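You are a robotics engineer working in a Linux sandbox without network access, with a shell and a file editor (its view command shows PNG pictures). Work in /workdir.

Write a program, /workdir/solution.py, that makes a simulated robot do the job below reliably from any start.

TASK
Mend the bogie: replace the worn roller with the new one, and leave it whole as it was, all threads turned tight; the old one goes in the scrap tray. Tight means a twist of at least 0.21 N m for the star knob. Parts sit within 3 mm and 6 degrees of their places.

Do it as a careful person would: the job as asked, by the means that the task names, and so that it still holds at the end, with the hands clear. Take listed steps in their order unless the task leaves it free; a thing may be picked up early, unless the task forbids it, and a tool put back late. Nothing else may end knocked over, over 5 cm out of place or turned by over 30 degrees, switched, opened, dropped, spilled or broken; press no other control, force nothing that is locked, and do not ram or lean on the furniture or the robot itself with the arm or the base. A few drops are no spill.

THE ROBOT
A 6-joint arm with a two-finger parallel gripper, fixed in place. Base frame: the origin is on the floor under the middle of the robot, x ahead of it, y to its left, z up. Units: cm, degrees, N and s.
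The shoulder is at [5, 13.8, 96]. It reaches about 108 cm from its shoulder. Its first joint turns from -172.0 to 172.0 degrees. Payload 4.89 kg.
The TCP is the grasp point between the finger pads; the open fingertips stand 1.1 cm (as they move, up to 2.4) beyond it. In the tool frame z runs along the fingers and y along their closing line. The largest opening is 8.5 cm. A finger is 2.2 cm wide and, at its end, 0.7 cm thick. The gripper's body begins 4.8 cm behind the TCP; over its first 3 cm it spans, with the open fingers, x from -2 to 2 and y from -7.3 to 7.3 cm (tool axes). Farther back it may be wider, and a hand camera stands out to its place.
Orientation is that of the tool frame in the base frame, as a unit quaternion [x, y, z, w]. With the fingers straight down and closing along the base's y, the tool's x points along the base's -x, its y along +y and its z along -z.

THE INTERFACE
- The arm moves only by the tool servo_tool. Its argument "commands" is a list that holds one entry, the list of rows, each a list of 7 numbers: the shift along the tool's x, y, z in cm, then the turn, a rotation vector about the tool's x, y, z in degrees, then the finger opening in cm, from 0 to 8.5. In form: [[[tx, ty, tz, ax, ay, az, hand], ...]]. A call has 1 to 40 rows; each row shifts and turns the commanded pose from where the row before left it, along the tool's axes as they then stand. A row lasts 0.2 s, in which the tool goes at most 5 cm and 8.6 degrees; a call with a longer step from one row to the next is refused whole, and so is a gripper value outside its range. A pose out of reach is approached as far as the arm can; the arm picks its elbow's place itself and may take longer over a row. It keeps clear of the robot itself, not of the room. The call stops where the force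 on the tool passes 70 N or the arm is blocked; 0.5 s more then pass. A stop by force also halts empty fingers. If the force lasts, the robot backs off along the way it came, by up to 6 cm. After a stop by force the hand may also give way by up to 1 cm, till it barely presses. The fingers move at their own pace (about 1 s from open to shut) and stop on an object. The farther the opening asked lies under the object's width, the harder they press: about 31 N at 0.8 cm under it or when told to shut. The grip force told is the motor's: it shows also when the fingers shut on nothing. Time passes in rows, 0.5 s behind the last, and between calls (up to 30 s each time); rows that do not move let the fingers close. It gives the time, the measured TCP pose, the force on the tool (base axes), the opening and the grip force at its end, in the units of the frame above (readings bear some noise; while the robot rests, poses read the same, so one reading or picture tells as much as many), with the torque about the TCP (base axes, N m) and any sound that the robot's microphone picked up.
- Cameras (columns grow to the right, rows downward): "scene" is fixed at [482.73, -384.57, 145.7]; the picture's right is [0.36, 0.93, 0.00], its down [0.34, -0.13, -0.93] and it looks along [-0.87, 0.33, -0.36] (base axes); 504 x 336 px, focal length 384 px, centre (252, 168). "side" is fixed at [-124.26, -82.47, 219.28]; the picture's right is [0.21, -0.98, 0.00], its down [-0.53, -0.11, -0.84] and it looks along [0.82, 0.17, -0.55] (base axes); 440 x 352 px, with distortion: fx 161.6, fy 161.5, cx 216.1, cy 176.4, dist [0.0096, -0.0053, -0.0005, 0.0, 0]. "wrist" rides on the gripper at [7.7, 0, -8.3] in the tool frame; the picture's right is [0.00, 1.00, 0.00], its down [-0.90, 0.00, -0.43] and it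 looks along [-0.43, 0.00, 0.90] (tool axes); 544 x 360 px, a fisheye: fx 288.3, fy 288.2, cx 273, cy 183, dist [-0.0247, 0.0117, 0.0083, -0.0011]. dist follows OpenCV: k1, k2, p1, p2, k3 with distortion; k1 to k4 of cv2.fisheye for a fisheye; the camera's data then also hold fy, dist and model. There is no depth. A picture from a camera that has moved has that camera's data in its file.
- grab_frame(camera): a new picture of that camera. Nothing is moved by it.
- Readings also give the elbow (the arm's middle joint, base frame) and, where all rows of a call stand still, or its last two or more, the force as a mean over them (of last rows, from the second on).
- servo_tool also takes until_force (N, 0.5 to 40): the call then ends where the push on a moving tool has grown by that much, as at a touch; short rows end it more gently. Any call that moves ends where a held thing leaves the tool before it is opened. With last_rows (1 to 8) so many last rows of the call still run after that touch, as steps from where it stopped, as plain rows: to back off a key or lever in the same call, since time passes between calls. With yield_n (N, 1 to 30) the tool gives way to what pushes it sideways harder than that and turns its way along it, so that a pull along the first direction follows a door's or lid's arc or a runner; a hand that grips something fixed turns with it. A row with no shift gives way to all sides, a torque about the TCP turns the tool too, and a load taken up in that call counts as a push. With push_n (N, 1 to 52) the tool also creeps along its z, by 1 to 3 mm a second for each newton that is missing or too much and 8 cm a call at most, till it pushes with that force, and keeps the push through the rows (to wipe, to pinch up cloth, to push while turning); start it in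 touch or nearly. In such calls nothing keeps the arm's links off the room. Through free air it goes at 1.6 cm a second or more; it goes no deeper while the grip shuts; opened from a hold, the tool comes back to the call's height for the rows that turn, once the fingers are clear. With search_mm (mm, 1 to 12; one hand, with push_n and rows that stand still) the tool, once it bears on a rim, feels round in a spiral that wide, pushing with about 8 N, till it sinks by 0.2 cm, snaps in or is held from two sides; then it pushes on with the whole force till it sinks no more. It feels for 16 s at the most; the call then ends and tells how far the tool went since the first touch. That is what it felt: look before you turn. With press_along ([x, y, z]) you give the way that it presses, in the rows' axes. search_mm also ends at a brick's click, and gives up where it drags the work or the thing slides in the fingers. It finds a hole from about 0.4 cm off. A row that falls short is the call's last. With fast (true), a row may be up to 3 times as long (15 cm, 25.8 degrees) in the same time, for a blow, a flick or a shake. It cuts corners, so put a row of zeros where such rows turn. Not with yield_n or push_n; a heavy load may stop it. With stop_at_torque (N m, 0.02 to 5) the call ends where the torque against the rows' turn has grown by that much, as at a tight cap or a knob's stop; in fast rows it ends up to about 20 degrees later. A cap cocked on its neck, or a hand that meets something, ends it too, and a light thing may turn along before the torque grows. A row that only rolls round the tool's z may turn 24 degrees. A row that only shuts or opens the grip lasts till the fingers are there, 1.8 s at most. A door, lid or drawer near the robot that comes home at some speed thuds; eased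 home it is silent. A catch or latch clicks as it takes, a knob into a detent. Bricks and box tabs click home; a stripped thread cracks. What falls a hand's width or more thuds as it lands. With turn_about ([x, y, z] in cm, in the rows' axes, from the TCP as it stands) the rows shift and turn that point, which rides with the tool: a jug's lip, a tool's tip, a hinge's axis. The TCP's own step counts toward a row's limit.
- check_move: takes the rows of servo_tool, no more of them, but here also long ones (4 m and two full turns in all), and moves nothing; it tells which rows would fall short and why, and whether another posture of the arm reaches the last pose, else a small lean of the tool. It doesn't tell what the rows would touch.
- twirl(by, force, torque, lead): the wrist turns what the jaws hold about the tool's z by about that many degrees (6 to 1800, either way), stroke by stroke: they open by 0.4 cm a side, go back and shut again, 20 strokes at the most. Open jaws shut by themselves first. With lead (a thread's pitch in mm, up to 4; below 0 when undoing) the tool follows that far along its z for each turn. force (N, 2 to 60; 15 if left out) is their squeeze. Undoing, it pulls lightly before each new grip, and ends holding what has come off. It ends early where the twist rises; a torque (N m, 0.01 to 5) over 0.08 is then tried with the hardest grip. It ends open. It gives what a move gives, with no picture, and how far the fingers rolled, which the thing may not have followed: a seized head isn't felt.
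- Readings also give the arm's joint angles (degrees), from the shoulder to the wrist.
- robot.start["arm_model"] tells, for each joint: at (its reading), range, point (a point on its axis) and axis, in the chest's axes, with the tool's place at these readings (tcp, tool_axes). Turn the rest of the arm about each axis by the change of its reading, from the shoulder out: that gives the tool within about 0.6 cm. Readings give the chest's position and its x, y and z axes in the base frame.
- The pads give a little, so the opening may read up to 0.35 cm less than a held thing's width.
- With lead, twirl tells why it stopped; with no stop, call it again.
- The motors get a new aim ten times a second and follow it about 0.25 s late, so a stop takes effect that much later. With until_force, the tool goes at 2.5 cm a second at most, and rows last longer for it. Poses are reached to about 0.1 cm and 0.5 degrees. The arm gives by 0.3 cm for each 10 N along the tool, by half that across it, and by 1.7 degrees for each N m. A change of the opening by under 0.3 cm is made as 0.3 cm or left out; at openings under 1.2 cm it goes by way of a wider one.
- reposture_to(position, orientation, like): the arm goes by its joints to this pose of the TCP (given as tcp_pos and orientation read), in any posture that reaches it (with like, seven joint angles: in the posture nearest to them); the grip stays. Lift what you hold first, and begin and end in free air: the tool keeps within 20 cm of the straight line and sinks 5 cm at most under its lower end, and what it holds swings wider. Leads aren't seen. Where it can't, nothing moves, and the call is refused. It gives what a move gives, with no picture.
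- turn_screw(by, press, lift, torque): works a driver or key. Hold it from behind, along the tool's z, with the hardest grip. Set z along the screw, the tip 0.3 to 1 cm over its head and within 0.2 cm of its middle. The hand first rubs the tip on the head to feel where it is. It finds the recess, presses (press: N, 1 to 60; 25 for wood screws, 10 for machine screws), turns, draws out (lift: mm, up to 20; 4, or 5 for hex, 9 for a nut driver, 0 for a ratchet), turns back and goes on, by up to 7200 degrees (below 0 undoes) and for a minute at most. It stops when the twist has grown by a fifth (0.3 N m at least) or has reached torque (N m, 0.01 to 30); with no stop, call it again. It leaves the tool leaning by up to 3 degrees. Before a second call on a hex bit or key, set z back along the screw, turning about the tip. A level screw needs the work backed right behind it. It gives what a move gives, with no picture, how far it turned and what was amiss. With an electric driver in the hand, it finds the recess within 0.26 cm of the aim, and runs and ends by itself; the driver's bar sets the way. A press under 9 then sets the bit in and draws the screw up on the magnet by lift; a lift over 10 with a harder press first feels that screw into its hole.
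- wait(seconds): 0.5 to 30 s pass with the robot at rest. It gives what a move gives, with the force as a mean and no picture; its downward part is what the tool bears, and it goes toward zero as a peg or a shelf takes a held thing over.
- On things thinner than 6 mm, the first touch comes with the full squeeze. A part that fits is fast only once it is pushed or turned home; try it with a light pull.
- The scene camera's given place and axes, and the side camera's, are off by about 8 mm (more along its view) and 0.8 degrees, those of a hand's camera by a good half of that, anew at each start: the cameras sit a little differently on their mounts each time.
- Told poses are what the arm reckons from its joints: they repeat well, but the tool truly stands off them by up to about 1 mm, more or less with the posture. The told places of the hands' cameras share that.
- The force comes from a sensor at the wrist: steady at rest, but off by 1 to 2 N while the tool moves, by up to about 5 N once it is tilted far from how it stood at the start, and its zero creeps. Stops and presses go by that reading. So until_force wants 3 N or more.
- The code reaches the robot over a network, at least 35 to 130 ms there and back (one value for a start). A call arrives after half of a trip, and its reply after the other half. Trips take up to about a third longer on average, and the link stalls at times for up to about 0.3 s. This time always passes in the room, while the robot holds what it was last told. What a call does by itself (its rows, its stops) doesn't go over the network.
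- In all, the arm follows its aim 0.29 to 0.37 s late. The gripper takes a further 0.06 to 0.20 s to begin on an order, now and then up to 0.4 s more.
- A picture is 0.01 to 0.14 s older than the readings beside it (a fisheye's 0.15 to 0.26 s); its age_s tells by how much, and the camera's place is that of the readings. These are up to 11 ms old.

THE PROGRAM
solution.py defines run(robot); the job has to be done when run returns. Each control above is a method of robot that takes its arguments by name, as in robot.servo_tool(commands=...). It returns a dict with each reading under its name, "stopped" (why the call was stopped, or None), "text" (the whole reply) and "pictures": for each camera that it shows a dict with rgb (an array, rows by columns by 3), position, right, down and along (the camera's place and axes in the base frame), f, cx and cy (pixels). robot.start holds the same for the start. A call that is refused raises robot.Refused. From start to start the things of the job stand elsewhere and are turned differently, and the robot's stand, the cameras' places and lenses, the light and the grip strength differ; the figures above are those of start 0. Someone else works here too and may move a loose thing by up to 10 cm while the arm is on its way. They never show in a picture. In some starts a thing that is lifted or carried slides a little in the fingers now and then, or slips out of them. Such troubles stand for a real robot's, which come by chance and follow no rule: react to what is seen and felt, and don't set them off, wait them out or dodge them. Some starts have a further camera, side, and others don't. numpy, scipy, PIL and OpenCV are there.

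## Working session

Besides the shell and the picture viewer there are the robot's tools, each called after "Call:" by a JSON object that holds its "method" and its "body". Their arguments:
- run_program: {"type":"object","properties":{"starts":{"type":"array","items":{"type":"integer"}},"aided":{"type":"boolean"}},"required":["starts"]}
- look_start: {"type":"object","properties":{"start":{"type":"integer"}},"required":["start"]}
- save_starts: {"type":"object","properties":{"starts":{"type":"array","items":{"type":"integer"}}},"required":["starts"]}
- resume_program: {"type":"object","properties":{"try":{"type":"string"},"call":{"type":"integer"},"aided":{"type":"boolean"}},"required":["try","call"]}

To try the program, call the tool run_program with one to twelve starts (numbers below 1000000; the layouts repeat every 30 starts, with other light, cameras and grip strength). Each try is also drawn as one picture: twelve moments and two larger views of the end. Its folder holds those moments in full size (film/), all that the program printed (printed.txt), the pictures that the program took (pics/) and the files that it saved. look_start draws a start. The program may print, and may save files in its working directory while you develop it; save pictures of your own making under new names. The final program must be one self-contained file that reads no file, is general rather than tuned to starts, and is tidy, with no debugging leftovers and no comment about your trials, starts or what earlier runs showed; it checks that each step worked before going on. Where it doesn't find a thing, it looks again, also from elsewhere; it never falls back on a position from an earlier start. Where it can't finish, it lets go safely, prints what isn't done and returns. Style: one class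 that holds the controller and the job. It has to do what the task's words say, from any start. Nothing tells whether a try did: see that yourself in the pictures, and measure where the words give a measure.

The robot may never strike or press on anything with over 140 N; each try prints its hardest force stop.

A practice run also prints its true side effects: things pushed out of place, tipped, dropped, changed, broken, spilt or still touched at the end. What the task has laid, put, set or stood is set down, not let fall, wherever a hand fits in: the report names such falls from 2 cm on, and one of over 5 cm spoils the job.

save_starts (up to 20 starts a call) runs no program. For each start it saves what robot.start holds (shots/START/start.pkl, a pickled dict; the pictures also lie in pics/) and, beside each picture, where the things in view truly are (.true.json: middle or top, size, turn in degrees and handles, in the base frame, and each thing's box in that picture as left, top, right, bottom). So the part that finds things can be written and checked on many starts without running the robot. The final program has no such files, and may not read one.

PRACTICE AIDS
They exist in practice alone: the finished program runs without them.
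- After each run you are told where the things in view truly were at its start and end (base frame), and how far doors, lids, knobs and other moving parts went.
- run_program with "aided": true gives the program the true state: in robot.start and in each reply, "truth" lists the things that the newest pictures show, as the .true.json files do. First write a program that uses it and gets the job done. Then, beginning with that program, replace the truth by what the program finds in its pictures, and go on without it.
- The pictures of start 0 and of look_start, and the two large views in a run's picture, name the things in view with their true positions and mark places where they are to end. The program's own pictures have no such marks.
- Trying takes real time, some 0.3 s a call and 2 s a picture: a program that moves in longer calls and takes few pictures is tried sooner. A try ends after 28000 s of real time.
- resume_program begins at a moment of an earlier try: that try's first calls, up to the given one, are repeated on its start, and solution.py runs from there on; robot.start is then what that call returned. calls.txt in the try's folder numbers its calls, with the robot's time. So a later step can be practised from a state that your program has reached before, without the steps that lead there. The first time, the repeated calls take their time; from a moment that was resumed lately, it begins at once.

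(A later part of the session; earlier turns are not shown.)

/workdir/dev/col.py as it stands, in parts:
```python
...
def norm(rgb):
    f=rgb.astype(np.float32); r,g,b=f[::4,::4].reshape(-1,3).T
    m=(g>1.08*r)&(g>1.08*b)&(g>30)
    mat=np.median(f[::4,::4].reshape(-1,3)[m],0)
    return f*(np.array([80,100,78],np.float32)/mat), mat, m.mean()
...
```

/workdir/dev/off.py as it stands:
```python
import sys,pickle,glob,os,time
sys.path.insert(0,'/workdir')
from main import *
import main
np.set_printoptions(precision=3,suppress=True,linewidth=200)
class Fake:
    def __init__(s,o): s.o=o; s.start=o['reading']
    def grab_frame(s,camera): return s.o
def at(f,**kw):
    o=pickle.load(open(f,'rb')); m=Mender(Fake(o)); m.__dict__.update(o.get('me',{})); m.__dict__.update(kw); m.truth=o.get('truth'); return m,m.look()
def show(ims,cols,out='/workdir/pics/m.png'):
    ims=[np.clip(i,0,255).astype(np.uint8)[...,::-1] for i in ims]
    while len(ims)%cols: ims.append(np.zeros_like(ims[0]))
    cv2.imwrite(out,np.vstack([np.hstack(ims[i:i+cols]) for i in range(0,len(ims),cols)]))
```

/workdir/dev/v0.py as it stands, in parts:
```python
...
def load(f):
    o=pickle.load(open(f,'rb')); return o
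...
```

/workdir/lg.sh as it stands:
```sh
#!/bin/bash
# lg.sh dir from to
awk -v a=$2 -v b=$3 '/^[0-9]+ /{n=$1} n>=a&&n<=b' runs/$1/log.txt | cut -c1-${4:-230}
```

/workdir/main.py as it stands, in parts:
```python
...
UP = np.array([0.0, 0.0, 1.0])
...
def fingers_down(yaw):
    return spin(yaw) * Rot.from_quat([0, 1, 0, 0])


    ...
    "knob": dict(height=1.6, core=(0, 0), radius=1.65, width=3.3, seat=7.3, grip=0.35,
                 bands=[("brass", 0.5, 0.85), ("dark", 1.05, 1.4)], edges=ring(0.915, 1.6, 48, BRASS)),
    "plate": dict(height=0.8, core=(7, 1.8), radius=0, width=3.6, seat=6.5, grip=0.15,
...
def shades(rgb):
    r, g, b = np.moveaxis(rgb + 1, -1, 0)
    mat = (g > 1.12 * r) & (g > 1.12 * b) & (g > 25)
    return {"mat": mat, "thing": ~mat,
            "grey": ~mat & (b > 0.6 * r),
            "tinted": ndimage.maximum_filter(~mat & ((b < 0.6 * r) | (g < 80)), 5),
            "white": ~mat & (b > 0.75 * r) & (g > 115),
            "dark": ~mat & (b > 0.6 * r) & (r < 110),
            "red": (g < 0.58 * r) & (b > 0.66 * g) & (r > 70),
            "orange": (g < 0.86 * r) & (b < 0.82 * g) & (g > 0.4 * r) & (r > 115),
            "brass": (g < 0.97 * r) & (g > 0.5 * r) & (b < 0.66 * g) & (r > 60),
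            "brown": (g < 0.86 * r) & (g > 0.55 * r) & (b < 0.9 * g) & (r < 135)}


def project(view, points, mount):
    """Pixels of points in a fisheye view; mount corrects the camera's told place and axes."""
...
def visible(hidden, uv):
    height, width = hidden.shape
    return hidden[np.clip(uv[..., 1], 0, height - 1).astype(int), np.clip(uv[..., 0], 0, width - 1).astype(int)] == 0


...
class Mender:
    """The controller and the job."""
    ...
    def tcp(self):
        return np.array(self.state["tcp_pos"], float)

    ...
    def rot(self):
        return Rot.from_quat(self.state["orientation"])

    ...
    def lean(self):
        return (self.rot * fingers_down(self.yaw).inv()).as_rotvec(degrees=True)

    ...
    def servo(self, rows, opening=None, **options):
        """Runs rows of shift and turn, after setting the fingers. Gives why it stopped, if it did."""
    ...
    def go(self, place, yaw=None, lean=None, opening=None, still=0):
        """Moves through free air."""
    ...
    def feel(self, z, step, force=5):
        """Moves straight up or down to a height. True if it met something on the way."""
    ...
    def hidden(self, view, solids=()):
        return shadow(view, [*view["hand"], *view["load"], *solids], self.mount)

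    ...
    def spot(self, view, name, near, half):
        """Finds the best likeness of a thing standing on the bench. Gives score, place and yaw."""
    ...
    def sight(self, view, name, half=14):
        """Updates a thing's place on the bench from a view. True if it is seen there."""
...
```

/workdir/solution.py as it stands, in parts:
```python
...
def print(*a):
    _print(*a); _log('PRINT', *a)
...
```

```bash
cd /workdir && grep -n "track_base" runs/012_start30/log.txt | cut -c1-200; ./lg.sh 012_start30 140 168 220
```

```text
49:      fit track_base at [36.217, 66.554, 74.067] moved [0.014, 0.002, 0.0] turn [0.0, 0.0, -0.08] share 1.00
83:      fit track_base at [36.225, 66.529, 74.067] moved [-0.002, -0.026, 0.0] turn [0.0, 0.0, 0.03] share 1.00
117:      fit track_base at [36.206, 66.548, 74.067] moved [-0.011, 0.024, 0.0] turn [0.0, 0.0, 0.02] share 1.00
144:      fit track_base at [36.206, 66.549, 74.067] moved [0.0, 0.001, 0.0] turn [0.0, 0.0, -0.01] share 1.00
171:      fit track_base at [36.199, 66.54, 74.067] moved [-0.01, -0.006, 0.0] turn [0.0, 0.0, 0.02] share 1.00
214:      fit track_base at [36.183, 66.566, 74.067] moved [-0.005, 0.03, 0.0] turn [0.0, 0.0, 0.07] share 1.00
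247:      fit track_base at [35.636, 66.662, 74.067] moved [-0.47, 0.295, 0.0] turn [0.0, 0.0, 0.92] share 1.00
297:      fit track_base at [35.63, 66.683, 74.067] moved [0.003, 0.022, 0.0] turn [0.0, 0.0, -0.01] share 1.00
325:      fit track_base at [35.606, 66.66, 74.067] moved [-0.031, -0.012, 0.0] turn [0.0, 0.0, -0.1] share 1.00
140 t 269.3 go<rise<set_down<scrap  p [64.06, 70.92, 89.08] tilt [4.2, 5.4] j6 -46.7 F [-0.1, 0.1, 0.1] Tz 0.01 gap 7.13 gf 0.0  
141 t 272.6 go<travel<locate<pick_up  p [14.71, 64.4, 88.89] tilt [0.2, 0.0] j6 -19.9 F [0.7, 0.0, 0.4] Tz 0.01 gap 7.13 gf 0.0  
142 PIC v022 look<locate<pick_up
      truth roller [14.7, 64.9, 75.5] y76 t0
      spot new roller 0.98 [14.6, 64.9, 74.067] 0
      fit sight at [14.593, 64.893, 74.067] moved [-0.007, -0.007, 0.0] turn [0.0, 0.0, 0.0] share 0.97
143 t 273.7 go<reach_for<pick_up  p [14.6, 64.87, 88.92] tilt [0.1, 0.1] j6 -20.1 F [0.6, -0.5, 0.3] Tz 0.0 gap 7.13 gf 0.1  
144 t 274.8 go<settle<reach_for<pick_up  p [14.62, 64.93, 79.45] tilt [0.0, -0.3] j6 -19.6 F [0.3, -0.5, 0.2] Tz 0.01 gap 7.13 gf 0.1  
145 t 277.1 feel<reach_for<pick_up {'until_force': 5} p [14.59, 64.88, 76.42] tilt [0.0, -0.2] j6 -19.6 F [0.4, 0.0, 0.4] Tz -0.01 gap 7.13 gf 0.0  
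146 t 278.6 grip<close_on<pick_up  p [14.59, 64.87, 76.43] tilt [0.1, -0.2] j6 -19.6 F [0.4, -0.2, 0.1] Tz 0.0 gap 5.45 gf 32.9  
147 PIC v023 look<note_hold<close_on<pick_up
      truth roller [14.7, 64.9, 75.5] y76 t0
      fit note_hold at [14.578, 64.868, 74.067] moved [-0.002, 0.012, 0.0] turn [0.0, 0.0, 0.0] share 0.82
      fit fit_held at [14.572, 65.113, 73.927] moved [0.245, 0.005, -0.14] turn [0.27, -2.21, 0.0] share 0.89
      fit fit_held at [14.569, 65.114, 73.927] moved [0.002, 0.003, -0.001] turn [0.06, -0.01, -0.0] share 0.89
      hold [-0.008, 0.015, 2.363] seen [-0.255, 0.023, 2.502]
148 t 280.0 go<rise<pick_up  p [14.67, 64.79, 89.11] tilt [-0.4, 0.1] j6 -19.9 F [-0.3, -0.3, -1.1] Tz -0.02 gap 5.45 gf 33.7  
149 t 282.3 go<travel<hover<line_up  p [40.45, 68.39, 89.17] tilt [0.4, 0.3] j6 -148.9 F [0.1, -0.1, -1.1] Tz 0.01 gap 5.45 gf 33.6  
150 t 283.5 go<hover<line_up<put_on  p [40.42, 68.21, 85.5] tilt [-0.2, -0.2] j6 -149.1 F [0.3, -0.5, -1.4] Tz 0.01 gap 5.45 gf 32.8  
151 PIC v024 look<hover<line_up<put_on
      truth bogie base [36.3, 66.5, 78.1] y22 t0; bronze spacer [40.5, 68.3, 75.7] y22 t0; roller [40.5, 68.2, 84.6] y-172 t0
      fit track_base at [36.183, 66.566, 74.067] moved [-0.005, 0.03, 0.0] turn [0.0, 0.0, 0.07] share 1.00
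      fit fit_held at [40.155, 68.16, 82.976] moved [0.245, -0.072, -0.163] turn [-0.66, -2.03, 0.0] share 0.68
      fit fit_held at [40.155, 68.172, 82.979] moved [-0.005, -0.011, 0.003] turn [-0.25, 0.05, 0.0] share 0.69
      check_hold True [-0.008, 0.015, 2.363] [0.0, 0.0, 0.0]
152 t 284.6 go<settle<line_up<put_on  p [40.43, 68.31, 85.13] tilt [-0.2, -0.2] j6 -149.0 F [0.4, -0.6, -1.2] Tz 0.01 gap 5.45 gf 33.2  
153 t 291.4 feel<put_on {'until_force': 6} p [40.47, 68.3, 79.72] tilt [-0.2, -0.2] j6 -149.1 F [0.0, -0.2, -1.0] Tz 0.01 gap 5.45 gf 32.9 stopped in row 31: the force on the tool changed by as much as was asked; the com
154 t 301.0 put_on {'push_n': 10, 'search_mm': 3} p [39.9, 68.38, 78.71] tilt [0.4, 0.2] j6 -148.2 F [-2.2, 1.0, 0.4] Tz 0.02 gap 5.45 gf 32.6 stopped in row 2: it sank and bears again, or is held from two sides; the com
      0.0, 1.0]] | stopped in row 2: it sank and bears again, or is held from two sides; the commanded pose is now the measured one
155 t 302.3 grip<release<put_on  p [40.0, 68.28, 78.71] tilt [0.4, 0.2] j6 -148.3 F [0.2, -0.2, 0.9] Tz 0.01 gap 7.1 gf 0.0  
156 t 303.6 go<rise<travel<locate  p [39.88, 68.25, 89.09] tilt [0.0, 0.0] j6 -148.3 F [-0.3, -0.2, -0.2] Tz 0.0 gap 7.1 gf 0.0  
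157 t 305.9 go<travel<locate<pick_up  p [49.12, 56.64, 89.02] tilt [0.3, -0.2] j6 -149.9 F [0.6, 0.0, 0.6] Tz 0.0 gap 4.09 gf 0.1  
158 PIC v025 look<locate<pick_up
      truth bronze spacer [49.2, 56.6, 74.5] y-7 t0
      spot spacer 0.90 [49.201, 56.672, 74.067] 0
      fit sight at [49.127, 56.662, 74.067] moved [0.072, 0.019, 0.0] turn [0.0, 0.0, 0.0] share 0.79
159 t 307.1 go<reach_for<pick_up  p [49.1, 56.67, 89.02] tilt [-0.1, 0.3] j6 -150.2 F [0.6, -0.6, 0.2] Tz -0.01 gap 4.09 gf 0.1  
160 t 308.3 go<settle<reach_for<pick_up  p [49.2, 56.71, 77.91] tilt [-0.2, -0.0] j6 -150.1 F [0.2, -0.2, 0.5] Tz 0.02 gap 4.09 gf 0.0  
161 t 309.2 go<settle<reach_for<pick_up  p [49.13, 56.6, 77.91] tilt [0.4, -0.1] j6 -149.5 F [1.0, 0.2, 0.0] Tz 0.01 gap 4.09 gf 0.0  
162 t 310.1 go<settle<reach_for<pick_up  p [49.07, 56.74, 77.94] tilt [-0.1, -0.0] j6 -150.0 F [1.0, -0.7, 0.2] Tz 0.0 gap 4.09 gf 0.0  
163 t 310.9 go<settle<reach_for<pick_up  p [49.14, 56.64, 77.83] tilt [-0.1, -0.0] j6 -150.1 F [0.4, -0.1, -0.3] Tz 0.0 gap 4.09 gf 0.0  
164 t 312.4 feel<reach_for<pick_up {'until_force': 5} p [49.13, 56.63, 76.57] tilt [-0.1, -0.0] j6 -150.1 F [0.0, -0.7, 0.1] Tz 0.0 gap 4.09 gf 0.0  
165 t 313.9 grip<close_on<pick_up  p [49.13, 56.63, 76.59] tilt [-0.1, -0.0] j6 -150.1 F [0.0, -0.7, 0.6] Tz 0.01 gap 2.38 gf 33.1  
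166 PIC v026 look<note_hold<close_on<pick_up
      truth bronze spacer [49.2, 56.6, 74.6] y-6 t0
      fit note_hold at [49.137, 56.642, 74.067] moved [-0.01, -0.01, 0.0] turn [0.0, 0.0, 0.0] share 0.84
      fit fit_held at [49.009, 56.609, 73.895] moved [0.132, 0.006, -0.172] turn [-0.16, -0.92, -0.0] share 0.81
      fit fit_held at [49.009, 56.61, 73.895] moved [-0.0, -0.001, -0.0] turn [-0.09, 0.02, -0.0] share 0.81
      hold [0.015, -0.01, 2.523] seen [-0.117, -0.005, 2.695]
167 t 315.3 go<rise<pick_up  p [49.11, 56.62, 89.03] tilt [-0.2, -0.0] j6 -150.1 F [0.5, -0.3, -0.6] Tz -0.01 gap 2.38 gf 33.6  
168 t 317.0 go<travel<hover<line_up  p [40.39, 68.26, 89.08] tilt [0.3, 0.2] j6 -148.9 F [0.2, -0.4, -0.3] Tz 0.0 gap 2.38 gf 32.5  
```

```bash
cd /workdir && for s in 33 34 42; do grep  "track_base" runs/012_start$s/log.txt | cut -c1-200; echo; done
```

```text
      fit track_base at [41.607, 64.313, 74.077] moved [0.002, -0.001, 0.0] turn [0.0, 0.0, -0.01] share 1.00
      fit track_base at [41.586, 64.289, 74.077] moved [-0.026, -0.018, 0.0] turn [0.0, 0.0, 0.04] share 1.00
      fit track_base at [41.591, 64.3, 74.077] moved [0.008, 0.009, 0.0] turn [0.0, 0.0, 0.0] share 1.00
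      fit track_base at [41.574, 64.274, 74.077] moved [-0.023, -0.021, 0.0] turn [0.0, 0.0, -0.04] share 1.00
      fit track_base at [41.579, 64.285, 74.077] moved [0.006, 0.009, 0.0] turn [0.0, 0.0, 0.02] share 1.00
      fit track_base at [41.582, 64.253, 74.077] moved [-0.004, -0.032, 0.0] turn [0.0, 0.0, 0.01] share 1.00
      fit track_base at [41.574, 64.281, 74.077] moved [-0.001, 0.029, 0.0] turn [0.0, 0.0, -0.1] share 1.00
      fit track_base at [41.599, 64.3, 74.077] moved [0.029, 0.012, 0.0] turn [0.0, 0.0, 0.06] share 1.00
      fit track_base at [41.557, 64.255, 74.077] moved [-0.052, -0.033, 0.0] turn [0.0, 0.0, -0.08] share 0.98
      fit track_base at [41.562, 64.253, 74.077] moved [0.005, -0.003, 0.0] turn [0.0, 0.0, -0.01] share 1.00

      fit track_base at [33.61, 44.1, 74.047] moved [-0.03, -0.013, 0.0] turn [0.0, 0.0, -0.03] share 1.00
      fit track_base at [33.629, 44.098, 74.047] moved [0.018, 0.007, 0.0] turn [0.0, 0.0, -0.0] share 1.00
      fit track_base at [33.639, 44.1, 74.047] moved [0.009, 0.007, 0.0] turn [0.0, 0.0, 0.02] share 1.00
      fit track_base at [33.622, 44.089, 74.047] moved [-0.01, -0.018, 0.0] turn [0.0, 0.0, 0.01] share 1.00
      fit track_base at [33.616, 44.11, 74.047] moved [-0.015, 0.016, 0.0] turn [0.0, 0.0, -0.03] share 1.00
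      fit track_base at [33.601, 44.101, 74.047] moved [-0.009, -0.016, 0.0] turn [0.0, 0.0, -0.01] share 1.00
      fit track_base at [33.627, 44.128, 74.047] moved [0.01, 0.037, 0.0] turn [0.0, 0.0, -0.04] share 1.00
      fit track_base at [33.621, 44.086, 74.047] moved [0.014, -0.039, 0.0] turn [0.0, 0.0, 0.06] share 1.00
      fit track_base at [33.628, 44.112, 74.047] moved [-0.006, 0.025, 0.0] turn [0.0, 0.0, -0.02] share 1.00
      fit track_base at [33.611, 44.095, 74.047] moved [-0.006, -0.023, 0.0] turn [0.0, 0.0, -0.03] share 1.00

      fit track_base at [30.749, 53.858, 74.127] moved [-0.022, 0.011, 0.0] turn [0.0, 0.0, -0.16] share 1.00
      fit track_base at [30.926, 53.791, 74.127] moved [0.187, 0.028, 0.0] turn [0.0, 0.0, -0.08] share 1.00
      fit track_base at [30.995, 53.641, 74.127] moved [0.134, -0.098, 0.0] turn [0.0, 0.0, -0.15] share 1.00
      fit track_base at [31.048, 53.688, 74.127] moved [0.023, 0.067, 0.0] turn [0.0, 0.0, -0.0] share 1.00
      fit track_base at [31.038, 53.689, 74.127] moved [-0.009, -0.004, 0.0] turn [0.0, 0.0, -0.04] share 1.00
      fit track_base at [31.035, 53.665, 74.127] moved [0.01, -0.023, 0.0] turn [0.0, 0.0, 0.03] share 1.00
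      fit track_base at [31.051, 53.673, 74.127] moved [0.01, 0.015, 0.0] turn [0.0, 0.0, -0.1] share 1.00
      fit track_base at [31.021, 53.805, 74.127] moved [-0.091, 0.101, 0.0] turn [0.0, 0.0, 0.62] share 1.00
```

```bash
cd /workdir && cat > dev/exp_settle.py <<'EOF'

def run(robot):
    m = Mender(robot)
    place = np.array([40.0, 62.0, 95.0])
    m.go(place + [3, 2, 3], 30)
    m.go(place, 30)
    rng = np.random.default_rng(0)
    def step(target, yaw, turn, **kw):
        shift = m.rot.inv().apply(target - m.tcp)
        r = (m.rot.inv() * fingers_down(yaw)).as_rotvec(degrees=True) * turn
        m.servo([[*shift, *r]], **kw)
        return np.round(m.tcp - target, 2).tolist(), np.round(m.lean[:2], 1).tolist()
    for label, turn, kw in (("fast", 1, dict(fast=True)), ("plain", 1, {}), ("guard", 1, dict(until_force=10)),
                            ("fast noturn", 0, dict(fast=True)), ("plain noturn", 0, {}), ("guard noturn", 0, dict(until_force=10))):
        for rep in range(2):
            target = place + rng.uniform(-1, 1, 3)
            m.go(target + [0, 0, 3], 30); m.go(target, 30)
            out = [(np.round(m.tcp - target, 2).tolist(), np.round(m.lean[:2], 1).tolist())]
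            for k in range(4):
                out.append(step(target, 30, turn, **kw))
            m.feel(m.tcp[2] - 2, 0.3)
            print(label, out, 'down', np.round(m.tcp - target, 2).tolist(), np.round(m.lean[:2], 1).tolist())
EOF
cat main.py dev/exp_settle.py > solution.py
```

```text
(no output)
```

Call:
{"method": "run_program", "body": {"starts": [0]}}

```text
start 0: the program ran to its end; ended at 97 s after 86 calls; force stops 0; side effects: none; picture: runs/013_start0/film.png
truly, at the start (base frame, cm): bogie base middle [36.3, 66.5, 78.1], turned 22.0 degrees; bronze spacer middle [32.0, 64.8, 75.7], turned 22.0 degrees; roller middle [32.0, 64.8, 77.8], turned 22.0 degrees; bronze spacer middle [40.6, 68.2, 75.7], turned 22.0 degrees; bronze spacer middle [40.6, 68.2, 79.8], turned 22.0 degrees; bridge plate middle [36.3, 66.5, 80.9], turned 22.0 degrees; worn roller middle [40.6, 68.2, 77.8], turned 22.0 degrees; scrap top [65.0, 72.2, 74.4], turned 3.0 degrees
truly, at the end (base frame, cm): bogie base middle [36.3, 66.5, 78.1], turned 22.0 degrees; roller middle [32.0, 64.8, 77.8], turned 22.0 degrees; roller middle [14.7, 64.9, 75.5], turned 76.0 degrees; bridge plate middle [36.3, 66.5, 80.9], turned 22.0 degrees; star knob middle [32.0, 64.8, 82.1], turned 22.0 degrees; star knob middle [40.6, 68.2, 82.1], turned 22.0 degrees; worn roller middle [40.6, 68.2, 77.8], turned 22.0 degrees; scrap top [65.0, 72.2, 74.4], turned 3.0 degrees; scrap tray middle [65.0, 72.2, 75.6], turned 3.0 degrees; leaflet middle [37.4, 99.3, 87.3], turned -16.0 degrees
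1], [-0.2, -0.1]), ([-0.0, 0.0, 0.01], [-0.2, -0.1]), ([0.01, 0.0, 0.01], [0.3, -0.2]), ([0.01, 0.0, 0.01], [0.0, 0.4]), ([-0.02, -0.01, -0.09], [-0.1, -0.1])] down [-0.01, -0.03, -2.05] [-0.1, -0.1]
plain [([0.01, 0.04, 0.04], [0.2, 0.3]), ([-0.05, -0.07, -0.05], [0.2, -0.2]), ([-0.02, 0.04, 0.06], [-0.3, -0.1]), ([0.08, 0.01, -0.05], [0.3, 0.2]), ([-0.06, -0.09, -0.02], [0.2, -0.3])] down [-0.03, -0.02, -2.04] [0.2, -0.3]
plain [([0.02, 0.02, 0.06], [-0.1, 0.4]), ([-0.02, -0.01, -0.04], [0.3, 0.2]), ([-0.01, 0.01, -0.04], [-0.3, -0.3]), ([0.01, 0.01, 0.08], [-0.1, 0.2]), ([-0.02, -0.0, 0.0], [0.2, -0.3])] down [-0.01, 0.01, -2.06] [0.1, -0.4]
guard [([-0.0, 0.0, 0.0], [0.1, 0.1]), ([0.05, 0.08, 0.02], [0.1, 0.1]), ([-0.0, -0.03, 0.0], [-0.2, -0.3]), ([-0.0, -0.02, 0.0], [0.1, 0.3]), ([-0.0, -0.03, -0.01], [-0.1, -0.1])] down [-0.0, 0.0, -2.08] [-0.1, -0.1]
guard [([-0.02, -0.03, -0.09], [-0.1, 0.2]), ([-0.03, -0.01, 0.04], [-0.1, 0.2]), ([0.08, 0.03, 0.03], [0.3, -0.3]), ([-0.04, -0.04, 0.01], [-0.2, -0.1]), ([-0.0, 0.06, -0.01], [0.4, 0.2])] down [-0.01, 0.05, -2.05] [0.3, 0.2]
fast noturn [([-0.01, -0.02, 0.07], [0.3, -0.2]), ([-0.02, -0.03, -0.04], [0.3, -0.2]), ([-0.01, -0.01, 0.05], [0.3, -0.2]), ([0.0, 0.07, -0.05], [0.3, -0.2]), ([-0.02, -0.05, -0.05], [0.3, -0.2])] down [-0.02, -0.06, -1.95] [0.3, -0.2]
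fast noturn [([0.05, 0.06, 0.05], [-0.1, -0.0]), ([0.01, -0.02, -0.02], [0.0, -0.1]), ([0.0, -0.02, -0.03], [0.0, -0.1]), ([0.0, -0.02, -0.03], [0.0, -0.1]), ([0.01, 0.01, 0.05], [0.0, -0.1])] down [0.02, 0.04, -2.02] [0.0, -0.1]
plain noturn [([0.03, -0.01, 0.01], [-0.1, 0.1]), ([0.01, 0.0, 0.02], [-0.1, -0.0]), ([0.02, 0.0, 0.02], [-0.1, -0.0]), ([0.02, 0.0, 0.02], [-0.1, -0.0]), ([0.03, -0.03, -0.1], [-0.1, -0.0])] down [-0.02, 0.03, -2.11] [-0.1, -0.0]
plain noturn [([0.05, 0.08, -0.09], [-0.1, 0.1]), ([-0.07, 0.01, -0.01], [-0.1, -0.0]), ([0.02, -0.05, -0.01], [-0.1, -0.0]), ([0.08, 0.06, -0.0], [-0.1, -0.0]), ([-0.06, 0.01, -0.02], [-0.1, -0.0])] down [-0.06, 0.02, -2.01] [-0.1, -0.0]
guard noturn [([0.03, -0.01, -0.02], [-0.2, -0.2]), ([0.03, -0.02, -0.01], [-0.2, -0.2]), ([-0.06, 0.02, 0.02], [-0.2, -0.2]), ([0.04, 0.01, 0.01], [-0.2, -0.2]), ([0.04, 0.01, 0.01], [-0.2, -0.2])] down [-0.03, 0.03, -2.06] [-0.2, -0.2]
guard noturn [([0.05, 0.05, 0.03], [0.2, 0.1]), ([0.01, -0.06, 0.05], [0.2, 0.1]), ([-0.02, -0.06, -0.06], [0.2, 0.1]), ([-0.02, 0.02, 0.03], [0.2, 0.1]), ([-0.04, 0.03, 0.03], [0.2, 0.1])] down [-0.01, 0.04, -2.01] [0.2, 0.1]
```

```bash
cd /workdir && ls shots | head -40 | tr '\n' ' '; ls shots/0 shots/0/pics; ls data | tr '\n' ' '; ls data/0; ls dev; python3 - <<'EOF'
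import json,glob
for f in glob.glob('/workdir/shots/0/pics/*.true.json'):
    print(f); d=json.load(open(f))
    for t in (d if isinstance(d,list) else d.get('things',d)): print('  ',t)
EOF
```

```text
0 1 10 11 12 13 14 15 16 17 18 19 2 20 21 22 23 24 25 26 27 28 29 3 4 5 6 7 8 9 shots/0:
pics
start.pkl

shots/0/pics:
000_scene.json
000_scene.png
000_scene.true.json
000_side.json
000_side.png
000_side.true.json
000_wrist.json
000_wrist.png
000_wrist.true.json
0 1 10 11 12 13 14 15 16 17 18 19 2 20 21 22 23 24 25 26 27 28 29 3 34 5 53 57 6 7 8 9 c0.pkl
c1.pkl
c2.pkl
c3.pkl
calls.txt
film
film.png
n.pkl
n2.pkl
o12.pkl
o52.pkl
pics
printed.txt
solution.py
cal.pkl
col.py
exp_settle.py
off.py
t1.py
t2.py
t3.py
t4.py
t5.py
t6.py
t7.py
t8.py
t9.py
tv.py
v0.py
vis.py
/workdir/shots/0/pics/000_wrist.true.json
   {'name': 'bogie base', 'centre': [36.3, 66.5, 78.1], 'size': [20.0, 7.6, 8.2], 'yaw': 22.0, 'tilt': 0, 'foot_top_z': [74.0, 82.2], 'box': [507, -50, 595, 108]}
   {'name': 'bronze spacer', 'centre': [32.0, 64.8, 75.7], 'size': [2.4, 2.4, 1.1], 'yaw': 22.0, 'tilt': 0, 'foot_top_z': [75.2, 76.3], 'box': [553, 1, 562, 16]}
   {'name': 'roller', 'centre': [32.0, 64.8, 77.8], 'size': [5.5, 5.5, 3.0], 'yaw': 22.0, 'tilt': 0, 'foot_top_z': [76.3, 79.3], 'box': [547, -18, 578, 31]}
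   {'name': 'bronze spacer', 'centre': [40.6, 68.2, 75.7], 'size': [2.4, 2.4, 1.1], 'yaw': 22.0, 'tilt': 0, 'foot_top_z': [75.2, 76.3], 'box': [561, 54, 567, 68]}
   {'name': 'bronze spacer', 'centre': [40.6, 68.2, 79.8], 'size': [2.4, 2.4, 1.1], 'yaw': 22.0, 'tilt': 0, 'foot_top_z': [79.3, 80.4], 'box': [578, 54, 588, 73]}
   {'name': 'bridge plate', 'centre': [36.3, 66.5, 80.9], 'size': [14.0, 3.6, 0.8], 'yaw': 22.0, 'tilt': 0, 'foot_top_z': [80.5, 81.3], 'box': [579, 52, 591, 84]}
   {'name': 'worn roller', 'centre': [40.6, 68.2, 77.8], 'size': [5.5, 5.5, 3.0], 'yaw': 22.0, 'tilt': 0, 'foot_top_z': [76.3, 79.3], 'box': [556, 34, 592, 86]}
   {'name': 'scrap', 'top': [65.0, 72.2, 74.4], 'size': [15.4, 11.4], 'yaw': 3.0}
/workdir/shots/0/pics/000_side.true.json
   {'name': 'bogie base', 'centre': [36.3, 66.5, 78.1], 'size': [20.0, 7.6, 8.2], 'yaw': 22.0, 'tilt': 0, 'foot_top_z': [74.0, 82.2], 'box': [135, 183, 145, 192]}
   {'name': 'bronze spacer', 'centre': [32.0, 64.8, 75.7], 'size': [2.4, 2.4, 1.1], 'yaw': 22.0, 'tilt': 0, 'foot_top_z': [75.2, 76.3]}
   {'name': 'roller', 'centre': [32.0, 64.8, 77.8], 'size': [5.5, 5.5, 3.0], 'yaw': 22.0, 'tilt': 0, 'foot_top_z': [76.3, 79.3]}
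   {'name': 'bronze spacer', 'centre': [40.6, 68.2, 75.7], 'size': [2.4, 2.4, 1.1], 'yaw': 22.0, 'tilt': 0, 'foot_top_z': [75.2, 76.3]}
   {'name': 'bronze spacer', 'centre': [40.6, 68.2, 79.8], 'size': [2.4, 2.4, 1.1], 'yaw': 22.0, 'tilt': 0, 'foot_top_z': [79.3, 80.4]}
   {'name': 'bridge plate', 'centre': [36.3, 66.5, 80.9], 'size': [14.0, 3.6, 0.8], 'yaw': 22.0, 'tilt': 0, 'foot_top_z': [80.5, 81.3]}
   {'name': 'worn roller', 'centre': [40.6, 68.2, 77.8], 'size': [5.5, 5.5, 3.0], 'yaw': 22.0, 'tilt': 0, 'foot_top_z': [76.3, 79.3]}
   {'name': 'scrap', 'top': [65.0, 72.2, 74.4], 'size': [15.4, 11.4], 'yaw': 3.0}
/workdir/shots/0/pics/000_scene.true.json
   {'name': 'bogie base', 'centre': [36.3, 66.5, 78.1], 'size': [20.0, 7.6, 8.2], 'yaw': 22.0, 'tilt': 0, 'foot_top_z': [74.0, 82.2]}
   {'name': 'bronze spacer', 'centre': [32.0, 64.8, 75.7], 'size': [2.4, 2.4, 1.1], 'yaw': 22.0, 'tilt': 0, 'foot_top_z': [75.2, 76.3]}
   {'name': 'roller', 'centre': [32.0, 64.8, 77.8], 'size': [5.5, 5.5, 3.0], 'yaw': 22.0, 'tilt': 0, 'foot_top_z': [76.3, 79.3]}
   {'name': 'bronze spacer', 'centre': [40.6, 68.2, 75.7], 'size': [2.4, 2.4, 1.1], 'yaw': 22.0, 'tilt': 0, 'foot_top_z': [75.2, 76.3]}
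   {'name': 'bronze spacer', 'centre': [40.6, 68.2, 79.8], 'size': [2.4, 2.4, 1.1], 'yaw': 22.0, 'tilt': 0, 'foot_top_z': [79.3, 80.4]}
   {'name': 'bridge plate', 'centre': [36.3, 66.5, 80.9], 'size': [14.0, 3.6, 0.8], 'yaw': 22.0, 'tilt': 0, 'foot_top_z': [80.5, 81.3]}
   {'name': 'worn roller', 'centre': [40.6, 68.2, 77.8], 'size': [5.5, 5.5, 3.0], 'yaw': 22.0, 'tilt': 0, 'foot_top_z': [76.3, 79.3]}
   {'name': 'scrap', 'top': [65.0, 72.2, 74.4], 'size': [15.4, 11.4], 'yaw': 3.0}
```

```bash
cd /workdir && python3 - <<'EOF'
import json,glob,pickle,os
import numpy as np
def walk(o,acc):
    if isinstance(o,dict):
        if 'name' in o and 'centre' in o: acc.setdefault(o['name'],[]).append(o)
        else:
            for k,v in o.items():
                if k!='pictures' and k!='rgb': walk(v,acc)
    elif isinstance(o,(list,tuple)):
        for v in o: walk(v,acc)
allacc={}
for s in range(30):
    acc={}
    for f in glob.glob(f'shots/{s}/pics/*.true.json'): walk(json.load(open(f)),acc)
    for f in glob.glob(f'data/{s}/*.pkl'): walk(pickle.load(open(f,'rb')),acc)
    g=lambda n:(acc[n][0]['centre'],acc[n][0]['yaw']) if n in acc else None
    ro=[t['centre'] for t in acc.get('roller',[]) if t['centre'][2]<76][:1]
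    print(s,'base',g('bogie base'),'tray',g('scrap tray'),'new',ro,'can',g('oil can'),'leaf',g('leaflet'))
    for k,v in acc.items(): allacc[k]=v[0]
for k,v in allacc.items(): print(k,v['size'],v.get('foot_top_z'))
EOF
```

```text
0 base ([36.3, 66.5, 78.1], 22.0) tray ([65.0, 72.2, 75.6], 3.0) new [[14.7, 64.9, 75.5]] can None leaf ([37.4, 99.3, 87.3], -16.0)
1 base ([26.2, 65.7, 78.1], 1.0) tray ([65.0, 62.2, 75.6], 3.0) new [[18.0, 55.2, 75.5]] can None leaf ([33.9, 87.2, 87.3], 0.0)
2 base ([46.6, 68.2, 78.1], 32.0) tray ([70.0, 72.2, 75.6], 3.0) new [[22.7, 70.4, 75.5]] can None leaf ([34.3, 96.0, 87.3], -8.0)
3 base ([41.6, 64.3, 78.1], 14.0) tray ([65.0, 57.2, 75.6], 3.0) new [[20.4, 50.9, 75.5]] can None leaf ([28.1, 86.5, 87.3], -13.0)
4 base ([33.6, 44.1, 78.1], -29.0) tray None new [[19.5, 60.5, 75.5]] can None leaf ([26.5, 86.4, 87.3], 8.0)
5 base ([18.7, 50.2, 78.1], -7.0) tray ([55.0, 57.2, 75.6], 3.0) new [[0.8, 53.7, 75.5]] can ([-25.0, 89.7, 83.3], 15.0) leaf ([29.9, 84.3, 87.3], -15.0)
6 base ([18.9, 67.5, 78.1], 27.0) tray ([60.0, 67.2, 75.6], 3.0) new [[36.5, 65.7, 75.5]] can None leaf ([41.7, 89.8, 87.3], 3.0)
7 base ([40.8, 55.4, 78.1], -49.0) tray ([60.0, 62.2, 75.6], 3.0) new [[19.7, 63.3, 75.5]] can None leaf ([26.0, 91.3, 87.3], -9.0)
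8 base ([3.7, 72.3, 78.1], -39.0) tray ([60.0, 72.2, 75.6], 3.0) new [[46.5, 59.2, 75.5]] can ([-20.0, 104.7, 83.3], 15.0) leaf ([28.2, 100.2, 87.3], -6.0)
9 base ([34.8, 62.0, 78.1], 5.0) tray ([60.0, 67.2, 75.6], 3.0) new [[2.3, 68.6, 75.5]] can ([-20.0, 99.7, 83.3], 15.0) leaf ([28.2, 96.7, 87.3], 10.0)
10 base ([48.0, 60.3, 78.1], -58.0) tray ([70.0, 62.2, 75.6], 3.0) new [[15.1, 65.7, 75.5]] can ([-10.0, 94.7, 83.3], 15.0) leaf ([48.2, 92.6, 87.3], -12.0)
11 base ([48.6, 57.3, 78.1], -77.0) tray ([70.0, 57.2, 75.6], 3.0) new [[29.4, 64.1, 75.5]] can None leaf ([42.8, 85.9, 87.3], -10.0)
12 base ([30.7, 53.9, 78.1], -29.0) tray ([65.0, 57.2, 75.6], 3.0) new [[9.2, 51.3, 75.5]] can None leaf ([29.1, 85.1, 87.3], -3.0)
13 base ([27.5, 73.1, 78.1], -11.0) tray ([55.0, 67.2, 75.6], 3.0) new [[1.1, 58.4, 75.5]] can None leaf ([20.3, 95.7, 87.3], 12.0)
14 base ([37.3, 48.4, 78.1], 16.0) tray ([70.0, 57.2, 75.6], 3.0) new [[43.8, 72.5, 75.5]] can None leaf ([44.5, 92.4, 87.3], 0.0)
15 base ([37.8, 70.2, 78.1], 60.0) tray ([70.0, 72.2, 75.6], 3.0) new [[15.6, 52.9, 75.5]] can None leaf ([41.0, 95.5, 87.3], -8.0)
16 base ([48.8, 69.2, 78.1], 28.0) tray ([70.0, 62.2, 75.6], 3.0) new [[39.4, 55.8, 75.5]] can None leaf ([47.1, 96.4, 87.3], 1.0)
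17 base ([27.8, 64.8, 78.1], -46.0) tray ([55.0, 67.2, 75.6], 3.0) new [[5.1, 68.9, 75.5]] can ([-25.0, 99.7, 83.3], 15.0) leaf ([13.5, 94.2, 87.3], 6.0)
18 base ([26.2, 44.4, 78.1], -22.0) tray ([60.0, 57.2, 75.6], 3.0) new [[7.8, 60.3, 75.5]] can ([-20.0, 89.7, 83.3], 15.0) leaf ([34.3, 84.1, 87.3], -15.0)
19 base ([49.2, 48.1, 78.1], 7.0) tray ([70.0, 57.2, 75.6], 3.0) new [[9.2, 68.0, 75.5]] can ([-10.0, 89.7, 83.3], 15.0) leaf ([52.0, 82.1, 87.3], 2.0)
20 base ([47.0, 55.0, 78.1], 51.0) tray ([75.0, 62.2, 75.6], 3.0) new [[20.5, 60.8, 75.5]] can ([-5.0, 94.7, 83.3], 15.0) leaf ([42.7, 91.8, 87.3], 14.0)
21 base ([47.1, 62.6, 78.1], 18.0) tray ([70.0, 62.2, 75.6], 3.0) new [[19.4, 53.5, 75.5]] can None leaf ([33.4, 86.1, 87.3], -5.0)
22 base ([43.3, 73.8, 78.1], -39.0) tray ([70.0, 67.2, 75.6], 3.0) new [[46.9, 48.0, 75.5]] can None leaf ([45.1, 98.9, 87.3], 0.0)
23 base ([26.0, 42.1, 78.1], 27.0) tray ([53.1, 54.9, 75.6], -65.0) new [[7.2, 71.1, 75.5]] can ([-10.0, 89.7, 83.3], 15.0) leaf ([49.7, 83.9, 87.3], 14.0)
24 base ([25.0, 64.7, 78.1], -8.0) tray ([60.0, 62.2, 75.6], 3.0) new [[12.3, 50.8, 75.5]] can None leaf ([24.4, 90.9, 87.3], -3.0)
25 base ([49.9, 62.1, 78.1], -33.0) tray ([75.0, 57.2, 75.6], 3.0) new [[31.8, 62.3, 75.5]] can ([-5.0, 89.7, 83.3], 15.0) leaf ([50.4, 88.7, 87.3], -9.0)
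26 base ([19.4, 53.0, 78.1], -21.0) tray ([33.3, 76.8, 75.6], 177.0) new [[16.3, 74.8, 75.5]] can None leaf ([21.4, 103.9, 87.3], -7.0)
27 base ([42.6, 36.3, 78.1], 46.0) tray ([70.0, 57.2, 75.6], 3.0) new [[21.4, 44.4, 75.5]] can None leaf ([40.2, 82.0, 87.3], -3.0)
28 base ([38.3, 58.4, 78.1], 34.0) tray ([65.0, 57.2, 75.6], 3.0) new [[9.0, 70.1, 75.5]] can ([-15.0, 89.7, 83.3], 15.0) leaf ([40.7, 85.5, 87.3], 11.0)
29 base ([23.6, 64.5, 78.1], -54.0) tray ([65.0, 62.2, 75.6], 3.0) new [[46.8, 59.8, 75.5]] can None leaf ([33.6, 89.5, 87.3], 6.0)
bogie base [20.0, 7.6, 8.2] [74.0, 82.2]
bronze spacer [2.4, 2.4, 1.1] [75.2, 76.3]
roller [5.5, 5.5, 3.0] [76.3, 79.3]
bridge plate [14.0, 3.6, 0.8] [80.5, 81.3]
worn roller [5.5, 5.5, 3.0] [76.3, 79.3]
star knob [3.3, 3.3, 1.6] [81.3, 82.9]
leaflet [42.0, 19.3, 26.5] [74.0, 100.5]
scrap tray [16.0, 12.0, 3.2] [74.0, 77.2]
oil can [18.6, 7.8, 18.6] [74.0, 92.6]
```

```bash
cd /workdir && python3 - <<'EOF'
import re
s=open('main.py').read()
s=s.replace('''            "brass": (g < 0.97 * r) & (g > 0.5 * r) & (b < 0.66 * g) & (r > 60),
''','''            "brass": (g < 0.97 * r) & (g > 0.5 * r) & (b < 0.66 * g) & (r > 60) | ~mat & (g > 140) & (r > b),
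''')
s=s.replace('''bands=[("brass", 0.5, 0.85), ("dark", 1.05, 1.4)], edges''','''bands=[("brass", 0.5, 0.85), ("dark", 1.05, 1.4), ("mat", 2.5, 3.2)], edges''')
open('main.py','w').write(s)
EOF
cat > dev/t10.py <<'EOF'
# spot/sight of loose parts against truth over saved views
import sys; sys.path.insert(0,'/workdir/dev')
from off import *
NAMES={'star knob':'knob','bronze spacer':'spacer','bridge plate':'plate','roller':'roller','worn roller':'worn'}
for d in sys.argv[1:]:
    for f in sorted(glob.glob(f'/workdir/runs/{d}/v*.pkl')):
        m,v=at(f)
        if not m.truth or 'plate' not in m.things: continue
        for t in m.truth:
            k=NAMES.get(t['name'])
            if not k or t['foot_top_z'][0]>74.6: continue
            p=np.array([*t['centre'][:2],m.bench])
            if m.held and np.linalg.norm((p-m.tcp)[:2])<1: continue
            uv=project(v,p+UP,m.mount)
            if not visible(m.hidden(v),uv[None])[0] or np.linalg.norm((p-m.tcp)[:2])>22: continue
            keep={n:x for n,x in m.things.items() if n=='base' or (x['place'] is not None and np.linalg.norm((x['place']-p)[:2])>8)}
            old=m.things; m.things={**keep,'X':dict(kind=k,place=p+[2,1,0],yaw=0.0,mounted=False)}
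            sc,pl,yaw=m.spot(v,'X',p+[2,1,0],14)
            ok=m.sight(v,'X'); e=(m.things['X']['place']-p)[:2]
            dist=np.linalg.norm(p-v['position'])
            flag='' if ok and np.linalg.norm(e)<0.25 else '<<<<'
            if flag or sc<0.85: print(d,os.path.basename(f),k,'d %.0f'%dist,'score %.2f'%sc,np.round((pl-p)[:2],2),ok,np.round(e,2),flag)
            m.things=old
EOF
python3 dev/t10.py 012_start30 012_start42 012_start33 012_start34 2>&1 | cut -c1-150 | head -120
```

```text
012_start30 v012.pkl roller d 32 score 0.61 [0.4 0.1] False [2. 1.] <<<<
012_start30 v020.pkl knob d 23 score 0.82 [0. 0.] True [0.01 0.03] 
012_start30 v023.pkl roller d 13 score 0.76 [-0.1 -0.1] True [-0.12 -0.03] 
012_start30 v026.pkl spacer d 13 score 0.75 [0. 0.] True [-0.06  0.03] 
012_start30 v026.pkl knob d 19 score 0.50 [0.  0.1] False [2. 1.] <<<<
012_start42 v009.pkl roller d 32 score 0.75 [0.5 0.4] True [0.2  0.12] 
012_start42 v011.pkl knob d 31 score 0.81 [ 0.1 -0.1] True [-0.01 -0.02] 
012_start42 v020.pkl plate d 19 score 0.74 [0. 0.] True [-0.07 -0.14] 
012_start42 v020.pkl knob d 23 score 0.77 [ 0.  -0.1] True [-0.07 -0.03] 
012_start42 v023.pkl roller d 13 score 0.81 [ 0.1 -0.1] True [ 0.06 -0.03] 
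012_start42 v025.pkl worn d 27 score 0.90 [0.1 0. ] True [0.32 0.  ] <<<<
012_start42 v026.pkl spacer d 13 score 0.72 [0.1 0. ] False [2. 1.] <<<<
012_start42 v036.pkl knob d 44 score 0.94 [ 0.2 -0.2] True [ 0.17 -0.23] <<<<
012_start42 v046.pkl knob d 43 score 0.99 [ 0.2 -0.1] True [ 0.23 -0.15] <<<<
012_start42 v053.pkl knob d 44 score 0.94 [ 0.2 -0.3] True [ 0.17 -0.26] <<<<
012_start42 v063.pkl knob d 43 score 0.98 [ 0.2 -0.1] True [ 0.21 -0.19] <<<<
012_start42 v070.pkl knob d 44 score 0.95 [ 0.2 -0.2] True [ 0.17 -0.24] <<<<
012_start42 v076.pkl knob d 39 score 0.99 [ 0.2 -0.2] True [ 0.15 -0.23] <<<<
012_start42 v080.pkl knob d 43 score 0.99 [ 0.2 -0.2] True [ 0.2  -0.19] <<<<
012_start42 v085.pkl knob d 24 score 0.74 [ 0.  -0.1] True [ 0.04 -0.07] 
012_start42 v087.pkl knob d 37 score 0.67 [ 0.1 -0.1] False [2. 1.] <<<<
012_start42 v087.pkl knob d 44 score 0.94 [ 0.1 -0.2] True [ 0.15 -0.24] <<<<
012_start42 v093.pkl knob d 39 score 1.00 [ 0.1 -0.2] True [ 0.15 -0.24] <<<<
012_start42 v097.pkl knob d 43 score 0.99 [ 0.2 -0.2] True [ 0.17 -0.22] <<<<
012_start42 v104.pkl knob d 37 score 0.84 [ 0.1 -0.1] True [ 0.06 -0.1 ] 
012_start42 v104.pkl knob d 44 score 0.95 [ 0.1 -0.2] True [ 0.15 -0.21] <<<<
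012_start42 v110.pkl knob d 39 score 1.00 [ 0.2 -0.2] True [ 0.16 -0.22] <<<<
012_start42 v113.pkl knob d 24 score 0.81 [0.1 0. ] True [ 0.05 -0.08] 
012_start42 v114.pkl knob d 43 score 0.98 [ 0.3 -0.2] True [ 0.24 -0.2 ] <<<<
012_start33 v023.pkl spacer d 21 score 0.62 [ 0.1 -1.6] False [2. 1.] <<<<
012_start33 v023.pkl roller d 13 score 0.76 [-0.1 -0.1] True [-0.06 -0.  ] 
012_start33 v026.pkl spacer d 13 score 0.75 [0. 0.] True [-0.02  0.01] 
012_start33 v032.pkl knob d 19 score 0.78 [-0.1  0. ] True [-0.03  0.04] 
012_start33 v033.pkl knob d 29 score 0.78 [0.2 0.1] True [0.01 0.03] 
012_start33 v033.pkl worn d 26 score 0.85 [ 0.1 -0.1] True [ 0.28 -0.26] <<<<
012_start33 v034.pkl worn d 36 score 0.92 [0.  0.1] True [0.34 0.15] <<<<
012_start34 v020.pkl knob d 23 score 0.76 [0.1 0. ] True [0.01 0.06] 
012_start34 v023.pkl roller d 13 score 0.78 [0. 0.] True [0.   0.04] 
012_start34 v026.pkl spacer d 13 score 0.76 [0. 0.] True [-0.04  0.03] 
012_start34 v032.pkl knob d 19 score 0.71 [-0.1  0.1] False [2. 1.] <<<<
012_start34 v034.pkl worn d 36 score 0.95 [0.3 0. ] True [ 0.62 -0.02] <<<<
```

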